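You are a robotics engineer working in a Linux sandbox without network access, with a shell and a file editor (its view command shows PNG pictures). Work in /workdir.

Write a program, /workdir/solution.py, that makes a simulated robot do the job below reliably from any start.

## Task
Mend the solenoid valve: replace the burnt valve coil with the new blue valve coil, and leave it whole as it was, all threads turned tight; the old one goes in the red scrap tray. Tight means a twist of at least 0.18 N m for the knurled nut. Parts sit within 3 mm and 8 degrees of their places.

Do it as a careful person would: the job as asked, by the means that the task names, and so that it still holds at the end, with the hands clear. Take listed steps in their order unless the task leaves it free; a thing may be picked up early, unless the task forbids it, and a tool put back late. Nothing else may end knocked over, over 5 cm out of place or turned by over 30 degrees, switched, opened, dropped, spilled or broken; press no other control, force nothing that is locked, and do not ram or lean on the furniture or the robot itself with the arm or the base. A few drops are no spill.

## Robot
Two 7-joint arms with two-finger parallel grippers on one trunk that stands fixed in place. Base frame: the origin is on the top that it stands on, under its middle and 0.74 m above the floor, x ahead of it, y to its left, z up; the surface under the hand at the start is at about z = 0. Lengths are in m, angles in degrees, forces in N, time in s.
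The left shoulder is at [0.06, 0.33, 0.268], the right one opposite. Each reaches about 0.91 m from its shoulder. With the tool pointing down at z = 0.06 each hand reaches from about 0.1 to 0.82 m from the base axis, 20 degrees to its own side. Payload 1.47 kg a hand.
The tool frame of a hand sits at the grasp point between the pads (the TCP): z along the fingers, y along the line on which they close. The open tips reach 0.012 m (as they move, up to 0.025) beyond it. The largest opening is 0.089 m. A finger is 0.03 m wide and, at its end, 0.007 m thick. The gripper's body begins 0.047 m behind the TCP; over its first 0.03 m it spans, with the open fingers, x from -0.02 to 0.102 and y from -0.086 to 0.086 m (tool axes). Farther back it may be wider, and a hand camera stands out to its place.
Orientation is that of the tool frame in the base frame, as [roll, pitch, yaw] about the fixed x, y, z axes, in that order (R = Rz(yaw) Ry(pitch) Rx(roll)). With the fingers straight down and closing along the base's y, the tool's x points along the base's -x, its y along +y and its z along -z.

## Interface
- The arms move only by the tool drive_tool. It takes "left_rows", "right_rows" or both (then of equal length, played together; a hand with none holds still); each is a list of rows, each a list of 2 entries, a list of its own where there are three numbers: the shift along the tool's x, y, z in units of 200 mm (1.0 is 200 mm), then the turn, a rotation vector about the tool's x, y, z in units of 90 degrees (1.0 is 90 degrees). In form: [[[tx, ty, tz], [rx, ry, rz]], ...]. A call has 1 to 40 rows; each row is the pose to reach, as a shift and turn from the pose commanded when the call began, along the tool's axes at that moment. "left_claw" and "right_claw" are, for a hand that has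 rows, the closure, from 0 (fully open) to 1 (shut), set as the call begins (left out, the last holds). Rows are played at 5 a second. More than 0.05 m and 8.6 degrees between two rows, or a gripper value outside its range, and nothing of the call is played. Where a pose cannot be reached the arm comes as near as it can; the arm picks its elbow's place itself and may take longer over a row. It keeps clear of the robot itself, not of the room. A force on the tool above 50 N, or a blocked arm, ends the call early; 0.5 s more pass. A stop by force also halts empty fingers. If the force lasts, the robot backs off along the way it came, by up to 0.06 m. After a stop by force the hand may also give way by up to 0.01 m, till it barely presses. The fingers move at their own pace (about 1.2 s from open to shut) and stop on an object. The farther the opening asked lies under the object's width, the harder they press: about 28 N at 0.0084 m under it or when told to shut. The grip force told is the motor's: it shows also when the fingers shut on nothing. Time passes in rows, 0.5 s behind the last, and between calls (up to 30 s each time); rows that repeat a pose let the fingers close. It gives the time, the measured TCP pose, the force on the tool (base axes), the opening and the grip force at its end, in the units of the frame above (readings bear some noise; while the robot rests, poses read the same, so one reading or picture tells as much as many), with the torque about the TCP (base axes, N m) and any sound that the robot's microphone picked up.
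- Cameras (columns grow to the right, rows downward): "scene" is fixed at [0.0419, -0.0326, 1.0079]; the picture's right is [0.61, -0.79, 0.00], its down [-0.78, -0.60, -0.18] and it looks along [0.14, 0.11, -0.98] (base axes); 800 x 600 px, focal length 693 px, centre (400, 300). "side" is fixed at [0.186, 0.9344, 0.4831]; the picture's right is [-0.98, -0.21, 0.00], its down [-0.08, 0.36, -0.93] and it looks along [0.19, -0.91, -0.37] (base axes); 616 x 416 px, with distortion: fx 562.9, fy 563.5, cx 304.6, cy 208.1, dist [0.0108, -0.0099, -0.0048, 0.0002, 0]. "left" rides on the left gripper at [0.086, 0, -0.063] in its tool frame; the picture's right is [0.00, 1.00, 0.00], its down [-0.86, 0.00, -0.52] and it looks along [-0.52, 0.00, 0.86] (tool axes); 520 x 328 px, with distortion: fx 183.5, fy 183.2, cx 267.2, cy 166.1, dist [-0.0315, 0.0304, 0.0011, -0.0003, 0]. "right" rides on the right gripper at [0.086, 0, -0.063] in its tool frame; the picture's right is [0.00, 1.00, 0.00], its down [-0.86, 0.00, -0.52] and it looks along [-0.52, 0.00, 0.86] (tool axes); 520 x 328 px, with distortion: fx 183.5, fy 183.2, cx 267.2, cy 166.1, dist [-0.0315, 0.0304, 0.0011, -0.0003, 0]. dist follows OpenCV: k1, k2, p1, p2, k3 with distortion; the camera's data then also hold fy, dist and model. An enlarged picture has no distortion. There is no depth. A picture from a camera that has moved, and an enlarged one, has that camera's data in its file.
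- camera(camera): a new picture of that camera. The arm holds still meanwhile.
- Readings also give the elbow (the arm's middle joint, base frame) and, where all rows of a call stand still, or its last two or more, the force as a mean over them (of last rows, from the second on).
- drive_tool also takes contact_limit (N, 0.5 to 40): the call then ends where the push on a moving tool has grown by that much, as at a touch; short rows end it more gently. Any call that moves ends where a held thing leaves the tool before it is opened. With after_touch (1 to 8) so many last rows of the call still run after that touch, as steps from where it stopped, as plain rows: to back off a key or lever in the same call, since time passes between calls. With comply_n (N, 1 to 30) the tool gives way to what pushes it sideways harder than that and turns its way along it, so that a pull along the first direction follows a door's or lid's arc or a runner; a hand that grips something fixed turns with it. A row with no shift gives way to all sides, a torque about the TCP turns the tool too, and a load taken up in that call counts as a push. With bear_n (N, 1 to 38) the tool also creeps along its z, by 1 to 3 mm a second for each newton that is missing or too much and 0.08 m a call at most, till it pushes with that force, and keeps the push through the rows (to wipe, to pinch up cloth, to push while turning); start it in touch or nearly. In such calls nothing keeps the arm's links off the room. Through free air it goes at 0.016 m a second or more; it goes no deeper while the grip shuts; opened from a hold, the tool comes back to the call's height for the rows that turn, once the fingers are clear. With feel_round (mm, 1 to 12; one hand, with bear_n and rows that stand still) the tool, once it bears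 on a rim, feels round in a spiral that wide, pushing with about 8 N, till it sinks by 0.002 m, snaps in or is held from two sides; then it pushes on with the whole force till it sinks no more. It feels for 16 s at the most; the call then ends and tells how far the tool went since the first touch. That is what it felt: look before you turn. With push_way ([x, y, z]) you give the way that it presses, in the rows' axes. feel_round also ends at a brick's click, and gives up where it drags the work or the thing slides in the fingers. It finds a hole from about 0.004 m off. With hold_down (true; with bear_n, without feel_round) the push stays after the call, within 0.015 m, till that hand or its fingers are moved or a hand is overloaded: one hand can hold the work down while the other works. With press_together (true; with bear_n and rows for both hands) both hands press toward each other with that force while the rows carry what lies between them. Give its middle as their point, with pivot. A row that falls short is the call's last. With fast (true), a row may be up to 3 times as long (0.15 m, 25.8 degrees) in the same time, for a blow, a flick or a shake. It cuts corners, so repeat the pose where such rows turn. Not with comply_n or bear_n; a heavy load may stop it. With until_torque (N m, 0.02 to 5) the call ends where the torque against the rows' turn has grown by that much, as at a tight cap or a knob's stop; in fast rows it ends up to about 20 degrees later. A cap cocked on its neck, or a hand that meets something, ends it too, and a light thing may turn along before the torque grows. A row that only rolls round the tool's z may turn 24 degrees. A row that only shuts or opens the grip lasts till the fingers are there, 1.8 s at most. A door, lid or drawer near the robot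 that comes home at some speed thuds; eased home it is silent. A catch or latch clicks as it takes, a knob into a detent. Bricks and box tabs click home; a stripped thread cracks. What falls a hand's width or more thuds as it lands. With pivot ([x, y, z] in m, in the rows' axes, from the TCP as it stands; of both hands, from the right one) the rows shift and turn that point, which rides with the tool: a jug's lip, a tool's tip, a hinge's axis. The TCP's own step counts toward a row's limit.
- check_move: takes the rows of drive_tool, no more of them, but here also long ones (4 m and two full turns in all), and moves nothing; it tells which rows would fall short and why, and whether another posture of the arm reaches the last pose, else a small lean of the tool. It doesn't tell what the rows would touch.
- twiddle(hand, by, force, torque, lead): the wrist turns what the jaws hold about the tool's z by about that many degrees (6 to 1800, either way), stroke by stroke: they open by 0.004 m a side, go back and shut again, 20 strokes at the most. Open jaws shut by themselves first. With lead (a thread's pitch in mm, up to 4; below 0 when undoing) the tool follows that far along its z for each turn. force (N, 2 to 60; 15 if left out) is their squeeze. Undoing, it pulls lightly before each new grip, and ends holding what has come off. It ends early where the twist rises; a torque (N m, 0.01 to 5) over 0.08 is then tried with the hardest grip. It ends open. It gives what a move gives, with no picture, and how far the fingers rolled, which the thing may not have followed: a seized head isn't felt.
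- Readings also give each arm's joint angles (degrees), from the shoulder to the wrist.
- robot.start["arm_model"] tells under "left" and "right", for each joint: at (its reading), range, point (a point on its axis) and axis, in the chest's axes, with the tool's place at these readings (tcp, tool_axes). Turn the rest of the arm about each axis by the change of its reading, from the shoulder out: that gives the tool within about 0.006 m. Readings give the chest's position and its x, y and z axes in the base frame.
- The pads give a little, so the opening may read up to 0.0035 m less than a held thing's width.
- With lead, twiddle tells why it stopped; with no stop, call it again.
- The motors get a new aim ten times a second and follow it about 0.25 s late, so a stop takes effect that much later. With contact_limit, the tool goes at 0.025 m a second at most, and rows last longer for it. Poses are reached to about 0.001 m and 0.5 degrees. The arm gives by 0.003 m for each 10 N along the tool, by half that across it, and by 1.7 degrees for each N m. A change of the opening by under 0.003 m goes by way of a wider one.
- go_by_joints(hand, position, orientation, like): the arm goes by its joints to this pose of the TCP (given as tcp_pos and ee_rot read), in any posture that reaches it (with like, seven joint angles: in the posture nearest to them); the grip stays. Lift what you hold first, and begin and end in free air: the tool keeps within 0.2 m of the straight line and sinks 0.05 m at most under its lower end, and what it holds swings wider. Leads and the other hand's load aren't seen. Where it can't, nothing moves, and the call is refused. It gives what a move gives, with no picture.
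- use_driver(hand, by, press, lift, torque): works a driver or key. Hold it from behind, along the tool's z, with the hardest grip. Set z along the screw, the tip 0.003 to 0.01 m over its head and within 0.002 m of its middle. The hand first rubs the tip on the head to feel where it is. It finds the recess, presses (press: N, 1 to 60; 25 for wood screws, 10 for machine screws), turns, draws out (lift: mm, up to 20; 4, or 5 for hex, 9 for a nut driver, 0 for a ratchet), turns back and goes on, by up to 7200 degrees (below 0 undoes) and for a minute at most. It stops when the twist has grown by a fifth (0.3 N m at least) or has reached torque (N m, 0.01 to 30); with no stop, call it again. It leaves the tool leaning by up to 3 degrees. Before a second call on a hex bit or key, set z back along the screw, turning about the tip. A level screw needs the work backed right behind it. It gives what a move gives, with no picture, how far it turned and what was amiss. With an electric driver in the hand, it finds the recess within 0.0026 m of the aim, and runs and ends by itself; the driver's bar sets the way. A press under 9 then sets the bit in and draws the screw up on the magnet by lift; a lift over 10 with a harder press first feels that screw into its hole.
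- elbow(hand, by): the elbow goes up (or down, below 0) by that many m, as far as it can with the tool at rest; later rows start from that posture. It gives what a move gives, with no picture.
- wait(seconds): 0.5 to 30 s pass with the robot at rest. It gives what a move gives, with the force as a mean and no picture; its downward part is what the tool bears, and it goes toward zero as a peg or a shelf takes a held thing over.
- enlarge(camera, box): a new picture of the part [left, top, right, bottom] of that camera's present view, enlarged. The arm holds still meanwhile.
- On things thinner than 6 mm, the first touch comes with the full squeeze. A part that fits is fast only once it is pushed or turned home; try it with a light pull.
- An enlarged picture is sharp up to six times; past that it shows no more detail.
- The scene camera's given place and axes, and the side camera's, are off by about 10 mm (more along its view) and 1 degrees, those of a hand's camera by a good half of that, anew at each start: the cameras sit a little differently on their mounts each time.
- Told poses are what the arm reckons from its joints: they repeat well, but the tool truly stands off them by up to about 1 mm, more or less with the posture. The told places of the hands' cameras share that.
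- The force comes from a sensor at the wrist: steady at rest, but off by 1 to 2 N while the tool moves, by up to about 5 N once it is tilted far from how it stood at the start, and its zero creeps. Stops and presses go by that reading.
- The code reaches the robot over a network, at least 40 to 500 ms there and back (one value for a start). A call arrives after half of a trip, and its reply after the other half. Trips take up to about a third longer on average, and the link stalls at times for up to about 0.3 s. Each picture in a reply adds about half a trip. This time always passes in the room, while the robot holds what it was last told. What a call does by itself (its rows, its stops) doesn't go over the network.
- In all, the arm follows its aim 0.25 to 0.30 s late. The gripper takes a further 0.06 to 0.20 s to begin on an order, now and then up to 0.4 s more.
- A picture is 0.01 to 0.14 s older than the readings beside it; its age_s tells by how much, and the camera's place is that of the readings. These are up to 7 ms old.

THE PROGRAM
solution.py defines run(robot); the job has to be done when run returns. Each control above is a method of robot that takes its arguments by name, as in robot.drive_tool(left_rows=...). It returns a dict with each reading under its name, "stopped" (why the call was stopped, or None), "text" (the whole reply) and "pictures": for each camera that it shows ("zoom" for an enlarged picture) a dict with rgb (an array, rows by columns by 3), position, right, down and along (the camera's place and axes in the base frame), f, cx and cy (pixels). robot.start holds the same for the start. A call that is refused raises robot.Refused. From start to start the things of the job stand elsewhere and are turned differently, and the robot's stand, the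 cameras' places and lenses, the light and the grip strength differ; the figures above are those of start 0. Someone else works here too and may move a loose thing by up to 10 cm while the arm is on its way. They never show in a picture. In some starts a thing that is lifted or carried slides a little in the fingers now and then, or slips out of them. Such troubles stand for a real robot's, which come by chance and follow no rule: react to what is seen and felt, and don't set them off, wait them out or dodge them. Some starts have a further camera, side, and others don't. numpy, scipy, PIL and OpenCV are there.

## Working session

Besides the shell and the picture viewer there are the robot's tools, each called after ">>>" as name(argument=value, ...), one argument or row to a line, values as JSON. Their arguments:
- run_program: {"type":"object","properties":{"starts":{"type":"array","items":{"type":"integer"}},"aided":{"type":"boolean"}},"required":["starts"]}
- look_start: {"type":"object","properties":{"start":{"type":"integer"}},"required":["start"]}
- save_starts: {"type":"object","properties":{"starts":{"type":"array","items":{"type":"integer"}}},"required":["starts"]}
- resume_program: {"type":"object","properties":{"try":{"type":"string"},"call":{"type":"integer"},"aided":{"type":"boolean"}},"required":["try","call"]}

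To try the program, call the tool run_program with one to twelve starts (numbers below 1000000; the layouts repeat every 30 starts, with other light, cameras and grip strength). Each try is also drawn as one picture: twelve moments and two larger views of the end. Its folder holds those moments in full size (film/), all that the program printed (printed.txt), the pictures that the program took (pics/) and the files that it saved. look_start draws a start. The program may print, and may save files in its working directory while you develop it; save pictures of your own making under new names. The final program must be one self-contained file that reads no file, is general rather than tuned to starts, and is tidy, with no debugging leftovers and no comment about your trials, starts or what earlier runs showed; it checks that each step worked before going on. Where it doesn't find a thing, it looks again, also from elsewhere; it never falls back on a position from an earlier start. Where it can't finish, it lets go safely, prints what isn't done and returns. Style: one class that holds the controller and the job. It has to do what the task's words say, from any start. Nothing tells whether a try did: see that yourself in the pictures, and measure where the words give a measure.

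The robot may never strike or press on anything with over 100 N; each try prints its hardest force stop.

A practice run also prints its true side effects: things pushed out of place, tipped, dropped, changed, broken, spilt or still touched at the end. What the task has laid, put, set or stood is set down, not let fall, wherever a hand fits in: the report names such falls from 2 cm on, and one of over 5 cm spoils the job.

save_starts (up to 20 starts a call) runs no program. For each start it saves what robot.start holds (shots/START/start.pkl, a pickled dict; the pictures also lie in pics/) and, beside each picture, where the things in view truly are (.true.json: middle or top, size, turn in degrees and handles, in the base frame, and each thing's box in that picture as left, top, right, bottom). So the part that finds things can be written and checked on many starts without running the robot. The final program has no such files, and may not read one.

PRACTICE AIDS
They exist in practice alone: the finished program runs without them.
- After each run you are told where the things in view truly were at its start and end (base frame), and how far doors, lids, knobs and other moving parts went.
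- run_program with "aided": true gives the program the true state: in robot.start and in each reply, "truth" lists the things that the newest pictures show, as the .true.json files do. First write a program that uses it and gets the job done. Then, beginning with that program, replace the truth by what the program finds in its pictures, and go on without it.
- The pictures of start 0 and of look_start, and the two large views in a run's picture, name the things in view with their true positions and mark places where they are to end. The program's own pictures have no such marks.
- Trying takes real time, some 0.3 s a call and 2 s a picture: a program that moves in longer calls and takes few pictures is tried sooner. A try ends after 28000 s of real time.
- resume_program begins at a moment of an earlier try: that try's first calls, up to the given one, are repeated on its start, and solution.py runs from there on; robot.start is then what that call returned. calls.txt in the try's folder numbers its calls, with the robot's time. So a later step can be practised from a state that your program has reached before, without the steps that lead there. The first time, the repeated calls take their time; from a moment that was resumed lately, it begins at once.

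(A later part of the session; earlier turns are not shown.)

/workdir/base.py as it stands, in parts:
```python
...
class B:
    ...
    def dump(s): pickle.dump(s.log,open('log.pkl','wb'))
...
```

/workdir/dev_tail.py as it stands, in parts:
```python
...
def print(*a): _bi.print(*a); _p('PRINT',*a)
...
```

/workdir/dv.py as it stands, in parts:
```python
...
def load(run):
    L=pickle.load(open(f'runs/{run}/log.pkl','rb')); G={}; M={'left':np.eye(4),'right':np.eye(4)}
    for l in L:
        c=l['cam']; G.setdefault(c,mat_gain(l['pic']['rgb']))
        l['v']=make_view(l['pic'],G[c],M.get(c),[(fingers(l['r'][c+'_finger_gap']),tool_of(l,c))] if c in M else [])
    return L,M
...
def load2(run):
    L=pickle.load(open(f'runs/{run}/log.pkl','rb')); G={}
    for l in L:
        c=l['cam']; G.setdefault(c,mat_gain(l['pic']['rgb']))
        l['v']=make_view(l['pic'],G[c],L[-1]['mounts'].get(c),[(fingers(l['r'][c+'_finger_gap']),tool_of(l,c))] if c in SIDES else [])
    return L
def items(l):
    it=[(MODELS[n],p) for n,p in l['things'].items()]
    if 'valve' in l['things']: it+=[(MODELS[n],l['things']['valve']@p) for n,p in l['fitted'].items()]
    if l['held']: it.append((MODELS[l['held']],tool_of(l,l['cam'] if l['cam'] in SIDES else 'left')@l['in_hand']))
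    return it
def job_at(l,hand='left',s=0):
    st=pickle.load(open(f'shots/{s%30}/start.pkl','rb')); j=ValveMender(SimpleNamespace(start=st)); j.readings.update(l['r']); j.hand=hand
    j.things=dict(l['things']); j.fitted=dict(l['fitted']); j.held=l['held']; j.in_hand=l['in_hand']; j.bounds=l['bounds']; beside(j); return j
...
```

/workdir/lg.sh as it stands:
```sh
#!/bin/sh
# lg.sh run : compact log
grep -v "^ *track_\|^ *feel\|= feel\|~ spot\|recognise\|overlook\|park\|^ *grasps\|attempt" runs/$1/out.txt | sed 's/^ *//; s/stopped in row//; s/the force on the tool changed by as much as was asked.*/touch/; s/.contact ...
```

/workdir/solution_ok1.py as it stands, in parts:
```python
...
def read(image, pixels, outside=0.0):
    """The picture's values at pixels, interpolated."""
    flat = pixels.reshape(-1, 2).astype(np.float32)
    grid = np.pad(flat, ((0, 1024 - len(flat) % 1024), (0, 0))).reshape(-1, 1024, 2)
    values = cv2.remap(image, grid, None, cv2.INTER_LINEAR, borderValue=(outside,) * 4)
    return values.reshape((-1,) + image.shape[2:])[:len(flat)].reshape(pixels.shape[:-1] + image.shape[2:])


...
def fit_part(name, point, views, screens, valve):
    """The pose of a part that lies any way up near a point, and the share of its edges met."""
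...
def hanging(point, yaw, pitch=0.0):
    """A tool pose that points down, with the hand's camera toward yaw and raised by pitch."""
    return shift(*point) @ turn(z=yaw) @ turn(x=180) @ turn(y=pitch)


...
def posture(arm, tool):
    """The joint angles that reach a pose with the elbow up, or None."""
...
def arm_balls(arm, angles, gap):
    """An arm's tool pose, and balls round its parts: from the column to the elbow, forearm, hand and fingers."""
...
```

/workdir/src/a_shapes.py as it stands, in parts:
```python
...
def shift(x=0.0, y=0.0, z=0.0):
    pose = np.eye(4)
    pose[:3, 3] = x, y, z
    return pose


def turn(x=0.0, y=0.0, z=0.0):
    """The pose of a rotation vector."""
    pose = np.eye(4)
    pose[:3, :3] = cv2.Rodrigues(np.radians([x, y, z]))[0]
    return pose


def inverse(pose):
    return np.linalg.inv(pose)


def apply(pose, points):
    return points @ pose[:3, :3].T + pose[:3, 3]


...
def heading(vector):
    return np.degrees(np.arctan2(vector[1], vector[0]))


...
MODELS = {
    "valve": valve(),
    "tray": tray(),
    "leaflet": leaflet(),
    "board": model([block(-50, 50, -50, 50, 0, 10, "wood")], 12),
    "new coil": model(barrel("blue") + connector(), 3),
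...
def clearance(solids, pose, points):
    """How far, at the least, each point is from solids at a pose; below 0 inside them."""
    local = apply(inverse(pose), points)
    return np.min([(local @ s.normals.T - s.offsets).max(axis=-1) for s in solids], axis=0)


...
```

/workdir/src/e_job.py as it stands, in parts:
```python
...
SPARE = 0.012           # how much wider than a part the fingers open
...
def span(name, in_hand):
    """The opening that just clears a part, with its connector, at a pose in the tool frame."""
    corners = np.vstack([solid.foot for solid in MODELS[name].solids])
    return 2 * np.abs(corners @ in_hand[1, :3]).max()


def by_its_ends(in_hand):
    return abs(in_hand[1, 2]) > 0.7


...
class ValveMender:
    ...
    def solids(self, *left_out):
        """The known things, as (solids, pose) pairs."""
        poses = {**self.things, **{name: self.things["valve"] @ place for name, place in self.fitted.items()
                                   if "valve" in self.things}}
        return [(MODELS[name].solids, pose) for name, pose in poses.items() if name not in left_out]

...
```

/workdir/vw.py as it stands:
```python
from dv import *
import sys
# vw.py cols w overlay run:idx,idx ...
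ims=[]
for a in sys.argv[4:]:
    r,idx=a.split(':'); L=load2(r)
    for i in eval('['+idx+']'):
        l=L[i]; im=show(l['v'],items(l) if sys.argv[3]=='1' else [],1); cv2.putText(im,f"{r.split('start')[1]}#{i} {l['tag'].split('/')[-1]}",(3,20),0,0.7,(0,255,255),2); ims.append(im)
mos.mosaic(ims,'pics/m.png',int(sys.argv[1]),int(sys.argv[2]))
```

>>> run_program(
  starts=[66,69,72,76,77,80,83,84],
  aided=true,
)

```text
start 66: the program ran to its end; ended at 658 s after 232 calls; force stops 0; side effects: sv scrap was pushed out of place; sv burnt was dropped, not set down; picture: runs/025_start66/film.png
truly, at the start (base frame, m): solenoid valve middle [0.34, 0.192, 0.049], turned -112.0 degrees; blue valve coil middle [0.185, 0.157, 0.019], turned 48.0 degrees; knurled nut middle [0.34, 0.192, 0.095], turned -112.0 degrees; burnt valve coil middle [0.337, 0.193, 0.069], turned -112.0 degrees; red scrap tray top [0.256, -0.05, 0.004], turned 58.0 degrees; valve leaflet middle [0.562, 0.093, 0.133], turned -89.0 degrees; spares board middle [0.262, 0.409, 0.005], turned -107.0 degrees; red scrap tray middle [0.256, -0.05, 0.015], turned -122.0 degrees
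truly, at the end (base frame, m): solenoid valve middle [0.34, 0.192, 0.049], turned -112.0 degrees; blue valve coil middle [0.337, 0.193, 0.069], turned -112.0 degrees; knurled nut middle [0.34, 0.192, 0.095], turned -83.0 degrees; burnt valve coil middle [0.272, -0.031, 0.018], turned 29.0 degrees; red scrap tray top [0.224, -0.107, 0.004], turned 61.0 degrees; spares board middle [0.262, 0.409, 0.005], turned -107.0 degrees; red scrap tray middle [0.224, -0.107, 0.015], turned -119.0 degrees
scrap_old_coil: TEST DROP [0.272, -0.031, 0.018] 90
The valve is mended.

start 69: the program ran to its end; ended at 822 s after 335 calls; force stops 0; side effects: none; picture: runs/025_start69/film.png
truly, at the start (base frame, m): solenoid valve middle [0.244, 0.196, 0.049], turned -107.0 degrees; blue valve coil middle [0.209, 0.403, 0.029], turned -175.0 degrees; knurled nut middle [0.244, 0.196, 0.095], turned -107.0 degrees; burnt valve coil middle [0.24, 0.197, 0.069], turned -107.0 degrees; red scrap tray top [0.225, -0.053, 0.004], turned 107.0 degrees; valve leaflet middle [0.508, 0.246, 0.133], turned -92.0 degrees; spares board middle [0.267, 0.387, 0.005], turned -66.0 degrees; red scrap tray middle [0.225, -0.053, 0.015], turned -73.0 degrees
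truly, at the end (base frame, m): solenoid valve middle [0.244, 0.197, 0.049], turned -108.0 degrees; blue valve coil middle [0.241, 0.198, 0.069], turned -106.0 degrees; knurled nut middle [0.244, 0.197, 0.095], turned -27.0 degrees; burnt valve coil middle [0.215, -0.058, 0.022], turned -30.0 degrees; red scrap tray top [0.214, -0.057, 0.004], turned 110.0 degrees; spares board middle [0.267, 0.387, 0.005], turned -66.0 degrees; valve leaflet middle [0.508, 0.246, 0.133], turned -92.0 degrees; red scrap tray middle [0.214, -0.057, 0.015], turned -70.0 degrees
scrap_old_coil: TEST DROP [0.311, -0.006, 0.018] 90
scrap_old_coil: the old coil isn't in the fingers
scrap_old_coil: TEST DROP [0.458, -0.19, 0.018] 90
The valve is mended.

start 72: the program ran to its end; ended at 1028 s after 356 calls; force stops 0; side effects: sv burnt was dropped, not set down; picture: runs/025_start72/film.png
truly, at the start (base frame, m): solenoid valve middle [0.191, 0.077, 0.049], turned -45.0 degrees; blue valve coil middle [0.217, 0.262, 0.029], turned 6.0 degrees; knurled nut middle [0.191, 0.077, 0.095], turned -45.0 degrees; burnt valve coil middle [0.189, 0.074, 0.069], turned -45.0 degrees; red scrap tray top [0.236, -0.108, 0.004], turned 79.0 degrees; valve leaflet middle [0.513, -0.067, 0.133], turned -84.0 degrees; spares board middle [0.255, 0.25, 0.005], turned -115.0 degrees; red scrap tray middle [0.236, -0.108, 0.015], turned -101.0 degrees
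truly, at the end (base frame, m): solenoid valve middle [0.191, 0.078, 0.049], turned -50.0 degrees; blue valve coil middle [0.188, 0.076, 0.069], turned -50.0 degrees; knurled nut middle [0.191, 0.078, 0.095], turned 25.0 degrees; burnt valve coil middle [0.241, -0.136, 0.022], turned -2.0 degrees; red scrap tray top [0.232, -0.136, 0.004], turned 84.0 degrees; spares board middle [0.255, 0.25, 0.005], turned -115.0 degrees
take_nut_off: the nut isn't in the fingers
scrap_old_coil: TEST DROP [0.291, 0.043, 0.019] 180
scrap_old_coil: TEST DROP [0.334, 0.046, 0.019] 0
scrap_old_coil: TEST DROP [0.247, -0.036, 0.018] 90
scrap_old_coil: the old coil has moved
The valve is mended.

start 76: the program ran to its end; ended at 856 s after 316 calls; force stops 0; side effects: sv scrap was pushed out of place; sv burnt was dropped, not set down; picture: runs/025_start76/film.png
truly, at the start (base frame, m): solenoid valve middle [0.263, 0.195, 0.049], turned -89.0 degrees; blue valve coil middle [0.234, 0.476, 0.019], turned 142.0 degrees; knurled nut middle [0.263, 0.195, 0.095], turned -89.0 degrees; burnt valve coil middle [0.26, 0.195, 0.069], turned -89.0 degrees; red scrap tray top [0.232, -0.045, 0.004], turned 97.0 degrees; valve leaflet middle [0.51, 0.32, 0.133], turned -84.0 degrees; spares board middle [0.257, 0.357, 0.005], turned -115.0 degrees; red scrap tray middle [0.232, -0.045, 0.015], turned -83.0 degrees
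truly, at the end (base frame, m): solenoid valve middle [0.262, 0.197, 0.049], turned -89.0 degrees; blue valve coil middle [0.259, 0.197, 0.069], turned -89.0 degrees; knurled nut middle [0.262, 0.197, 0.095], turned -179.0 degrees; burnt valve coil middle [0.236, -0.097, 0.022], turned -180.0 degrees; red scrap tray top [0.233, -0.096, 0.004], turned 84.0 degrees; valve leaflet middle [0.51, 0.32, 0.133], turned -84.0 degrees; spares board middle [0.257, 0.357, 0.005], turned -115.0 degrees; red scrap tray middle [0.233, -0.096, 0.015], turned -96.0 degrees
scrap_old_coil: TEST DROP [0.244, 0.097, 0.019] 180
scrap_old_coil: TEST DROP [0.216, 0.041, 0.018] 90
scrap_old_coil: TEST DROP [0.303, 0.01, 0.018] 90
The valve is mended.

start 77: the program ran to its end; ended at 1007 s after 420 calls; force stops 0; side effects: sv burnt was dropped, not set down; picture: runs/025_start77/film.png
truly, at the start (base frame, m): solenoid valve middle [0.273, 0.066, 0.049], turned -68.0 degrees; blue valve coil middle [0.207, 0.221, 0.019], turned -170.0 degrees; knurled nut middle [0.273, 0.066, 0.095], turned -68.0 degrees; burnt valve coil middle [0.27, 0.064, 0.069], turned -68.0 degrees; red scrap tray top [0.3, -0.167, 0.004], turned 103.0 degrees; spares board middle [0.328, 0.265, 0.005], turned -124.0 degrees; red scrap tray middle [0.3, -0.167, 0.015], turned -77.0 degrees; valve leaflet middle [0.599, 0.053, 0.133], turned -89.0 degrees
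truly, at the end (base frame, m): solenoid valve middle [0.274, 0.069, 0.049], turned -70.0 degrees; blue valve coil middle [0.271, 0.068, 0.069], turned -70.0 degrees; knurled nut middle [0.274, 0.069, 0.095], turned 157.0 degrees; burnt valve coil middle [0.296, -0.165, 0.026], turned 90.0 degrees; red scrap tray top [0.3, -0.168, 0.004], turned 102.0 degrees; spares board middle [0.328, 0.265, 0.005], turned -124.0 degrees
scrap_old_coil: TEST DROP [0.466, -0.049, 0.018] 90
scrap_old_coil: a move fell short: out of reach
scrap_old_coil: TEST DROP [0.228, -0.054, 0.019] 180
scrap_old_coil: TEST DROP [0.329, -0.069, 0.022] 110
scrap_old_coil: the old coil has moved
The valve is mended.

start 80: the program ran to its end; ended at 829 s after 312 calls; force stops 0; side effects: none; picture: runs/025_start80/film.png
truly, at the start (base frame, m): solenoid valve middle [0.287, -0.017, 0.049], turned -93.0 degrees; blue valve coil middle [0.262, 0.225, 0.024], turned 154.0 degrees; knurled nut middle [0.287, -0.017, 0.095], turned -93.0 degrees; burnt valve coil middle [0.283, -0.017, 0.069], turned -93.0 degrees; red scrap tray top [0.338, -0.233, 0.004], turned 73.0 degrees; red scrap tray middle [0.338, -0.233, 0.015], turned -107.0 degrees; valve leaflet middle [0.56, -0.027, 0.133], turned -91.0 degrees; spares board middle [0.276, 0.158, 0.005], turned -90.0 degrees
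truly, at the end (base frame, m): solenoid valve middle [0.287, -0.016, 0.049], turned -93.0 degrees; blue valve coil middle [0.283, -0.016, 0.069], turned -93.0 degrees; knurled nut middle [0.287, -0.016, 0.095], turned 31.0 degrees; burnt valve coil middle [0.319, -0.26, 0.023], turned 60.0 degrees; red scrap tray top [0.323, -0.255, 0.004], turned 78.0 degrees; red scrap tray middle [0.323, -0.255, 0.015], turned -102.0 degrees
scrap_old_coil: TEST DROP [0.412, -0.091, 0.018] 90
scrap_old_coil: TEST DROP [0.442, -0.235, 0.018] 90
scrap_old_coil: TEST DROP [0.235, -0.135, 0.021] 90
The valve is mended.

start 83: the program ran to its end; ended at 928 s after 335 calls; force stops 0; side effects: sv scrap was pushed out of place; picture: runs/025_start83/film.png
truly, at the start (base frame, m): solenoid valve middle [0.348, 0.144, 0.049], turned -100.0 degrees; blue valve coil middle [0.239, 0.043, 0.019], turned 178.0 degrees; knurled nut middle [0.348, 0.144, 0.095], turned -100.0 degrees; burnt valve coil middle [0.344, 0.145, 0.069], turned -100.0 degrees; red scrap tray top [0.279, -0.09, 0.004], turned 86.0 degrees; valve leaflet middle [0.549, 0.167, 0.133], turned -93.0 degrees; red scrap tray middle [0.279, -0.09, 0.015], turned -94.0 degrees; spares board middle [0.201, 0.317, 0.005], turned -55.0 degrees
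truly, at the end (base frame, m): solenoid valve middle [0.346, 0.145, 0.049], turned -100.0 degrees; blue valve coil middle [0.343, 0.146, 0.069], turned -100.0 degrees; knurled nut middle [0.346, 0.145, 0.095], turned 71.0 degrees; burnt valve coil middle [0.285, -0.136, 0.022], turned 31.0 degrees; red scrap tray top [0.268, -0.147, 0.004], turned 66.0 degrees; spares board middle [0.201, 0.317, 0.005], turned -55.0 degrees; red scrap tray middle [0.268, -0.147, 0.015], turned -114.0 degrees; valve leaflet middle [0.549, 0.167, 0.133], turned -93.0 degrees
scrap_old_coil: TEST DROP [0.422, 0.03, 0.019] 0
scrap_old_coil: TEST DROP [0.267, 0.064, 0.018] 90
scrap_old_coil: TEST DROP [0.357, -0.008, 0.018] 90
scrap_old_coil: the old coil has moved
fit_nut: the nut has moved
The valve is mended.

start 84: the program ran to its end; ended at 742 s after 302 calls; force stops 0; side effects: none; picture: runs/025_start84/film.png
truly, at the start (base frame, m): solenoid valve middle [0.294, 0.053, 0.049], turned -126.0 degrees; blue valve coil middle [0.272, 0.197, 0.019], turned 177.0 degrees; knurled nut middle [0.294, 0.053, 0.095], turned -126.0 degrees; burnt valve coil middle [0.291, 0.056, 0.069], turned -126.0 degrees; red scrap tray top [0.253, -0.153, 0.004], turned 112.0 degrees; valve leaflet middle [0.499, 0.057, 0.133], turned -93.0 degrees; red scrap tray middle [0.253, -0.153, 0.015], turned -68.0 degrees; spares board middle [0.232, 0.318, 0.005], turned -112.0 degrees
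truly, at the end (base frame, m): solenoid valve middle [0.293, 0.053, 0.049], turned -126.0 degrees; blue valve coil middle [0.272, 0.197, 0.019], turned 177.0 degrees; knurled nut middle [0.341, 0.232, 0.008], turned 48.0 degrees; burnt valve coil middle [0.381, 0.05, 0.021], turned 3.0 degrees; red scrap tray top [0.253, -0.153, 0.004], turned 112.0 degrees; spares board middle [0.232, 0.318, 0.005], turned -112.0 degrees
scrap_old_coil: TEST DROP [0.38, 0.014, 0.018] 90
scrap_old_coil: TEST DROP [0.381, 0.05, 0.021] 90
scrap_old_coil: the old coil can't be reached
scrap_old_coil: the old coil can't be reached
scrap_old_coil: the old coil can't be reached
scrap_old_coil: the old coil can't be reached
scrap_old_coil: the old coil can't be reached
scrap_old_coil: the old coil can't be reached
scrap_old_coil: the old coil can't be reached
scrap_old_coil: the old coil can't be reached
scrap_old_coil: the old coil can't be reached
scrap_old_coil: the old coil can't be reached
scrap_old_coil: the old coil can't be reached
scrap_old_coil: the old coil can't be reached
scrap_old_coil: the old coil can't be reached
Not done: putting the burnt coil in the tray, fitting the blue coil, tightening the nut, taking the hands clear.
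```

```bash
cd /workdir && cat mv.py; python3 mv.py 025_start{66,69,72,76,77,80,83}; for s in 72 76 77 80 83; do echo "== $s"; grep -E "claw': 0.33" runs/025_start$s/out.txt | awk '{print "  drop from",$7,$8,$9,$11}'; ./lg.sh 025_start$s | grep -A9 "^set_down 0.004" | tail -9 | grep -E "^>|fe old" | cut -c1-120; done; grep -h "fit_part old" runs/025_*/out.txt | python3 -c "
import sys,re,numpy as np
G=[];B=[]
for l in sys.stdin:
    m=re.search(r'\(<(\S+) (\S+) (\S+) .*>,([\d.]+)\) TRUE (\[.*?\])',l); e=np.linalg.norm(np.array([float(m[k]) for k in(1,2,3)])-eval(m[5])); (G if e<8 else B).append(round(float(m[4]),2))
print(sorted(G)); print(sorted(B))"
```

```text
import pickle,sys,numpy as np
for r in sys.argv[1:]:
    L=pickle.load(open(f'runs/{r}/log.pkl','rb')); p={}
    for i,l in enumerate(L):
        for n in('solenoid valve','valve leaflet','red scrap tray','spares board'):
            if n in l['T']:
                c=np.array([*l['T'][n]['centre'][:2],l['T'][n]['yaw']/1000])*1000
                if n in p and abs(c-p[n]).max()>1.5: print(r,i,l['tag'].split('/')[-4:],n,p[n],'->',c); p[n]=c
                p.setdefault(n,c)
025_start66 35 ['scrap_old_coil', 'hot'] red scrap tray [ 256.  -50. -122.] -> [ 224. -107. -119.]
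025_start69 35 ['scrap_old_coil', 'hot'] red scrap tray [225. -53. -73.] -> [222. -54. -72.]
025_start69 51 ['scrap_old_coil', 'lift', 'track_held'] red scrap tray [222. -54. -72.] -> [219. -55. -72.]
025_start69 52 ['scrap_old_coil', 'find', 'inspect'] red scrap tray [219. -55. -72.] -> [214. -57. -70.]
025_start72 34 ['scrap_old_coil', 'hot'] red scrap tray [ 236. -108. -101.] -> [ 234. -117.  -99.]
025_start72 54 ['scrap_old_coil', 'hot'] valve leaflet [513. -67. -84.] -> [518. -67. -85.]
025_start72 74 ['scrap_old_coil', 'hot'] red scrap tray [ 234. -117.  -99.] -> [ 232. -136.  -96.]
025_start72 141 ['turn_nut', 'track_nut', 'track_valve', 'valve_views'] solenoid valve [191.  77. -45.] -> [191.  78. -50.]
025_start76 45 ['scrap_old_coil', 'hot'] red scrap tray [232. -45. -83.] -> [234. -62. -81.]
025_start76 55 ['scrap_old_coil', 'hot'] red scrap tray [234. -62. -81.] -> [233. -96. -96.]
025_start76 112 ['turn_nut', 'track_nut', 'track_valve', 'valve_views'] solenoid valve [263. 195. -89.] -> [262. 197. -89.]
025_start77 35 ['scrap_old_coil', 'hot'] valve leaflet [599.  53. -89.] -> [606.  53. -88.]
025_start77 111 ['fit_new_coil', 'slide_on', 'track_held'] solenoid valve [273.  66. -68.] -> [273.  68. -68.]
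025_start77 151 ['turn_nut', 'track_nut', 'track_valve', 'valve_views'] solenoid valve [273.  68. -68.] -> [274.  69. -70.]
025_start80 35 ['scrap_old_coil', 'hot'] red scrap tray [ 338. -233. -107.] -> [ 337. -236. -107.]
025_start80 46 ['scrap_old_coil', 'hot'] red scrap tray [ 337. -236. -107.] -> [ 323. -255. -102.]
025_start83 45 ['scrap_old_coil', 'hot'] red scrap tray [279. -90. -94.] -> [277. -97. -97.]
025_start83 55 ['scrap_old_coil', 'hot'] red scrap tray [277. -97. -97.] -> [ 268. -147. -114.]
025_start83 110 ['turn_nut', 'track_nut', 'track_valve', 'valve_views'] solenoid valve [ 348.  144. -100.] -> [ 346.  145. -100.]
== 72
  drop from <226.1 -27.7 149.9 l0.1v>
  drop from <241.4 -27.0 149.9 l0.1v>
  drop from <227.9 8.7 150.3 l0.0v>
> l {3.0} t602 <227.6 -124.0 53.3 y-90.1 l8.9v> g44.8 STOP  14: touch
> l {3.0} t604 <227.0 -123.1 53.7 y-90.1 l8.8v> g44.8 STOP  3: touch
> l {3.0} t605 <227.4 -124.1 53.4 y-90.1 l8.9v> g44.8 STOP  3: touch
> l {c0.32} t607 <227.3 -123.9 53.4 y-90.1 l8.9v> g60.4
> l  t608 <227.4 -116.9 92.9 y-90.1 l8.9v> g60.4
== 76
  drop from <300.3 82.0 150.1 l50.0v>
  drop from <265.3 164.5 150.3 l0.0v>
  drop from <263.7 114.1 150.1 l49.8v>
> l {3.0} t499 <235.1 -98.2 40.6 y-90.1 l0.1v> g45.2 STOP  17: touch
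> l {3.0} t500 <234.8 -97.8 40.6 y-90.0 l0.2v> g45.2 STOP  3: touch
> l {c0.31} t502 <234.9 -97.9 40.6 y-90.0 l0.3v> g61.2
> l  t503 <235.1 -97.8 80.8 y-90.0 l0.1v> g61.2
~ fe old coil (<232.8 -97.6 25.5 y121.2 l88.9>,0.8631) TRUE [236, -97, 22] y-180 t90 #70
== 77
  drop from <297.8 30.7 149.7 l50.1v>
  drop from <321.4 -32.5 150.0 l50.1v>
  drop from <328.7 -63.2 149.5 l0.1v>
> l {3.0} t589 <296.4 -172.8 55.9 y-0.1 l0.1v> g40.5 STOP  17: touch
> l {3.0} t590 <296.2 -172.3 56.0 y-0.1 l0.1v> g40.5 STOP  3: touch
> l {c0.37} t592 <296.3 -172.7 56.0 y-0.1 l0.1v> g56.8
> l  t593 <296.2 -172.4 95.6 y-0.1 l0.1v> g56.8
~ fe old coil (<298.1 -174.2 32.6 y77.0 l69.2v>,0.4054) TRUE [296, -165, 26] y90 t110 #84
== 80
  drop from <342.2 -142.6 149.9 l50.1v>
  drop from <366.1 -158.1 149.9 l0.1v>
  drop from <334.0 -120.4 149.9 l0.2v>
> l {3.0} t486 <320.6 -257.1 38.6 y-29.8 l0.2v> g47.3 STOP  19: touch
> l {3.0} t487 <320.4 -257.2 38.6 y-29.9 l0.1v> g47.3 STOP  3: touch
> l {c0.29} t489 <320.5 -257.3 38.7 y-29.8 l0.1v> g63.5
> l  t490 <320.0 -256.4 78.5 y-29.8 l0.1v> g63.5
~ fe old coil (<320.2 -257.5 24.7 y-28.9 l90.6>,0.8827) TRUE [319, -260, 23] y60 t90 #69
== 83
  drop from <332.5 -1.3 149.7 l0.1v>
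  drop from <321.8 -9.5 150.3 l49.9v>
  drop from <369.1 54.5 150.0 l0.1v>
  drop from <271.9 -144.6 55.4 l0.3v>
> l {3.0} t498 <271.7 -144.2 55.7 y-60.0 l0.3v> g43.7 STOP  15: touch
> l {3.0} t499 <271.9 -144.7 55.5 y-60.0 l0.3v> g43.7 STOP  2: touch
> l {c0.33} t500 <271.9 -144.6 55.4 y-60.0 l0.3v> g59.8
> l  t502 <271.8 -144.4 95.3 y-60.0 l0.3v> g59.8
~ fe old coil (<267.9 -145.1 27.9 y127.1 l90.1>,0.1467) TRUE [285, -136, 22] y31 t90 #69
[0.0, 0.75, 0.76, 0.76, 0.76, 0.78, 0.78, 0.83, 0.84, 0.84, 0.84, 0.85, 0.85, 0.85, 0.86, 0.86, 0.86, 0.87, 0.87, 0.87, 0.88, 0.88, 0.9, 0.9, 0.9, 0.9, 0.91, 0.91, 0.92, 0.92, 0.93, 0.93, 0.93, 0.94, 0.94, 0.95, 0.95, 0.95]
[0.0, 0.0, 0.0, 0.0, 0.0, 0.0, 0.0, 0.0, 0.0, 0.0, 0.0, 0.13, 0.16, 0.19, 0.19, 0.22, 0.23, 0.24, 0.24, 0.24, 0.26, 0.27, 0.27, 0.27, 0.28, 0.3, 0.36, 0.36, 0.48]
```

```bash
cd /workdir && python3 - <<'E'
import glob,re,numpy as np
for f in sorted(glob.glob('runs/02*/out.txt')+glob.glob('runs/01[4-9]*/out.txt')):
    L=open(f).read().split('\n')
    for i,l in enumerate(L):
        if "isn't in the fingers" in l and 'PRINT' in l:
            M=[x for x in L[:i] if re.match(r' *> (drive|go_by|twidd)',x)][-2:]
            P=[[round(float(v)) for v in re.search(r'<(\S+) (\S+) (\S+)',x).groups()] for x in M]
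            t=next((re.search(r'TRUE (.*)',x)[1] for x in L[i:] if 'fit_part' in x and float(re.search(r'>,([\d.]+)',x)[1])>0.7),'')
            print(f[5:-8],l.split('the ')[1][:8],M[1].split()[1],P[0],'->',P[1],'rest',t)
E
sed -n '/fit_part old/h; ${x;p}' runs/025_start84/out.txt; grep "= survey" runs/025_start84/out.txt; grep "= grasps" runs/025_start84/out.txt | tail -3;  grep "^ *pic" runs/025_start84/out.txt | tail -1
```

```text
017_start112 nut isn' drive [322, 205, 28] -> [322, 205, 28] rest [295, 156, 8] y109 t0
018_start109 new coil go_by [374, 369, 155] -> [280, 163, 155] rest [453, 343, 18] y131 t90
018_start109 new coil go_by [457, 346, 100] -> [343, 297, 99] rest [367, 355, 18] y139 t90
018_start109 new coil go_by [366, 363, 65] -> [368, 362, 85] rest [370, 354, 20] y-32 t90
018_start114 nut isn' drive [340, 174, 28] -> [340, 174, 28] rest [250, 198, 8] y49 t0
018_start115 old coil drive [351, 93, 81] -> [351, 92, 140] rest [347, 94, 69] y-96 t0
018_start115 new coil go_by [228, 137, 57] -> [228, 137, 150] rest [267, 80, 19] y-109 t180
018_start115 new coil drive [376, -64, 61] -> [376, -64, 76] rest [377, -65, 22] y89 t110
018_start115 new coil go_by [371, -65, 251] -> [392, 90, 228] rest [451, -25, 19] y59 t180
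018_start115 new coil drive [166, 106, 36] -> [165, 106, 62] rest [154, 122, 18] y-41 t90
021_start61 new coil go_by [280, 115, 57] -> [280, 114, 150] rest [328, 145, 18] y72 t90
021_start61 new coil go_by [331, 137, 72] -> [279, 123, 72] rest [304, 146, 18] y152 t90
021_start61 new coil go_by [284, 129, 151] -> [153, 32, 151] rest [249, 85, 19] y-103 t0
021_start63 nut isn' go_by [389, 174, 152] -> [259, 131, 151] rest [385, 450, 19] y75 t0
021_start64 nut isn' drive [340, 64, 28] -> [340, 64, 29] rest [305, 18, 8] y38 t0
021_start86 new coil go_by [294, -99, 101] -> [294, -99, 100] rest [253, -67, 18] y50 t90
023_start131 new coil go_by [199, 265, 170] -> [173, 72, 166] rest [198, 224, 19] y82 t0
025_start69 old coil go_by [313, -6, 65] -> [313, -6, 150] rest [296, -22, 18] y105 t90
025_start72 nut isn' go_by [191, 76, 151] -> [320, 117, 151] rest [291, 43, 19] y103 t180
          ~ fit_part old coil (<383.5 49.9 20.1 y-63.8 l89.6>,0.7585) TRUE [381, 50, 21] y3 t90
     = survey None [ 0.69 -0.6   0.77]{'leaflet': '<503.4 48.4 0.0 y-93.2 l0.0>', 'board': '<226.7 315.5 0.0 y-22.4 l0.0>', 'valve': '<288.4 44.7 0.0 y53.6 l0.0>', 'tray': '<246.0 -168.0 0.0 y21.5 l0.0>', 'new coil': '<258.9 184.5 20.0 y0.0 l0.0>'}
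         = grasps () 
         = grasps () 
         = grasps () 
          pic 97 left
```

```bash
cd /workdir && python3 vw.py 3 520 1 025_start84:95,96,97; cat > t27.py <<'E'
from dv import *
L=pickle.load(open('runs/025_start84/log.pkl','rb')); name='old coil'
j=job_at(L[-1],'left',84); V=[l['v'] for l in load2('025_start84')[-3:]]
P,q=fit_part(name,np.array([.383,.05,.02]),V,j.solids(name),j.things['valve']); print(P,q); pickle.dump(P,open('p84.pkl','wb')); j.things[name]=P
poses={**j.things}; poses.pop(name)
pts=apply(P,MODELS[name].edges.point); print({n:round(float(clearance(MODELS[n].solids,p,pts).min())*1000,1) for n,p in poses.items()})
ways = [*(hanging((0, 0, 0), yaw) for yaw in range(0, 360, 15)), turn(x=90), turn(x=-90)]
for along in (P@w for w in ways):
  plumb = np.degrees(np.arctan2(-along[2, 0], -along[2, 2]))
  if abs(along[2,1])>0.7: continue
  for pitch in (-14,0,20):
    t=shift(z=0.008)@along@turn(y=plumb+pitch)@shift(z=-.013); gap=span(name,inverse(t)@P)+SPARE
    a=posture(j.arms['left'],t)
    if a is None: continue
    own=arm_balls(j.arms['left'],a,gap); B=np.vstack([own.hand,own.fore,own.fingers]); o=[]
    for n,p in poses.items():
        c=clearance(MODELS[n].solids,p,B[:,:3])-B[:,3]; o+=[(n[0],int(i),round(float(c[i])*1000)) for i in np.argsort(c)[:3] if c[i]<0]
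    print('yaw',round(heading(t[:3,0])),'roll',round(np.degrees(np.arcsin(along[2,1]))),'p',pitch,'gap',round(gap*1000),'E' if by_its_ends(inverse(t)@P) else '',o)
E
python3 t27.py
```

```text
[[ 0.38  0.92 -0.07  0.38]
 [ 0.02  0.07  1.    0.05]
 [ 0.93 -0.38  0.    0.02]
 [ 0.    0.    0.    1.  ]] 0.7620137299771167
{'leaflet': 8.7, 'board': 169.5, 'valve': 0.3, 'tray': 114.1, 'new coil': 94.1, 'nut': 152.1}
yaw -91 roll 22 p -14 gap 67  [('l', 4, -41), ('l', 6, -23), ('l', 5, -19)]
yaw -86 roll 22 p 0 gap 67  [('l', 4, -39), ('l', 6, -19), ('l', 38, -17)]
yaw -78 roll 22 p 20 gap 67  [('l', 4, -37), ('l', 38, -15), ('l', 6, -15)]
yaw -94 roll 37 p -14 gap 69  [('l', 12, -69), ('l', 11, -62), ('l', 4, -58)]
yaw -86 roll 37 p 0 gap 69  [('l', 12, -68), ('l', 11, -57), ('l', 4, -56)]
yaw -73 roll 37 p 20 gap 69  [('l', 12, -59), ('l', 4, -53), ('l', 11, -51)]
yaw 85 roll 38 p -14 gap 53  [('v', 6, -31), ('v', 4, -22), ('v', 5, -21)]
yaw 94 roll 38 p 0 gap 53  [('v', 6, -28), ('v', 5, -25), ('v', 4, -22)]
yaw 106 roll 38 p 20 gap 53  [('v', 4, -18), ('v', 37, -6), ('v', 35, -5)]
yaw 88 roll 23 p -14 gap 60  [('v', 4, -18), ('v', 6, -11), ('v', 38, -7)]
yaw 94 roll 23 p 0 gap 60  [('v', 4, -17), ('v', 5, -9), ('v', 6, -7)]
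yaw 92 roll 8 p -14 gap 66  [('l', 25, -3), ('l', 23, -3), ('l', 21, -3), ('v', 4, -9), ('v', 38, -5)]
yaw 94 roll 8 p 0 gap 66  [('l', 19, -4), ('l', 21, -3), ('l', 23, -2), ('v', 4, -8)]
yaw 97 roll 8 p 20 gap 66  [('l', 19, -5), ('l', 0, -4), ('l', 21, -4), ('v', 29, 0)]
yaw 96 roll -7 p -14 gap 69  [('l', 0, -20), ('l', 27, -11), ('l', 28, -10)]
yaw 94 roll -7 p 0 gap 69  [('l', 0, -19), ('l', 27, -11), ('l', 28, -10)]
yaw 91 roll -7 p 20 gap 69  [('l', 0, -22), ('l', 28, -13), ('l', 27, -12)]
yaw 99 roll -22 p -14 gap 67  [('l', 0, -37), ('l', 2, -16), ('l', 28, -16)]
yaw 94 roll -22 p 0 gap 67  [('l', 0, -39), ('l', 2, -19), ('l', 28, -17)]
yaw 86 roll -22 p 20 gap 67  [('l', 0, -42), ('l', 2, -25), ('l', 1, -20)]
yaw 103 roll -37 p -14 gap 69  [('l', 12, -62), ('l', 11, -54), ('l', 0, -54)]
yaw 94 roll -37 p 0 gap 69  [('l', 12, -68), ('l', 11, -57), ('l', 0, -56)]
yaw 82 roll -37 p 20 gap 69  [('l', 12, -72), ('l', 11, -63), ('l', 0, -58)]
yaw -78 roll -38 p -14 gap 53  [('v', 0, -21), ('v', 2, -17), ('v', 3, -15)]
yaw -86 roll -38 p 0 gap 53  [('v', 2, -28), ('v', 1, -25), ('v', 0, -22)]
yaw -99 roll -38 p 20 gap 53  [('v', 0, -23), ('v', 2, -22), ('v', 1, -13)]
yaw -81 roll -23 p -14 gap 60  [('v', 2, -6), ('v', 0, -5), ('v', 21, -5)]
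yaw -86 roll -23 p 0 gap 60  [('v', 0, -17), ('v', 1, -9), ('v', 2, -7)]
yaw -94 roll -23 p 20 gap 60  [('v', 0, -11), ('v', 2, -10), ('v', 28, -9)]
yaw -84 roll -8 p -14 gap 66  [('l', 35, -5), ('l', 33, -3), ('l', 4, -2)]
yaw -86 roll -8 p 0 gap 66  [('l', 35, -4), ('l', 33, -3), ('l', 31, -2), ('v', 0, -8)]
yaw -89 roll -8 p 20 gap 66  [('l', 29, -4), ('l', 31, -3), ('l', 33, -2), ('v', 28, -6), ('v', 0, -5), ('v', 19, 0)]
yaw -88 roll 7 p -14 gap 69  [('l', 4, -21), ('l', 38, -12), ('l', 37, -11)]
yaw -86 roll 7 p 0 gap 69  [('l', 4, -19), ('l', 37, -11), ('l', 38, -10)]
yaw -83 roll 7 p 20 gap 69  [('l', 4, -20), ('l', 37, -10), ('l', 38, -10)]
yaw -176 roll 0 p -14 gap 50 E [('v', 8, -17), ('v', 9, -5)]
yaw -176 roll 0 p 0 gap 50 E [('v', 8, -17)]
yaw -176 roll 0 p 20 gap 50 E [('l', 7, -17), ('l', 3, -13), ('l', 6, -1)]
yaw 4 roll 0 p -14 gap 50 E [('l', 8, -52), ('l', 9, -17)]
yaw 4 roll 0 p 0 gap 50 E [('l', 8, -27)]
yaw 4 roll 0 p 20 gap 50 E [('v', 7, -7)]
```

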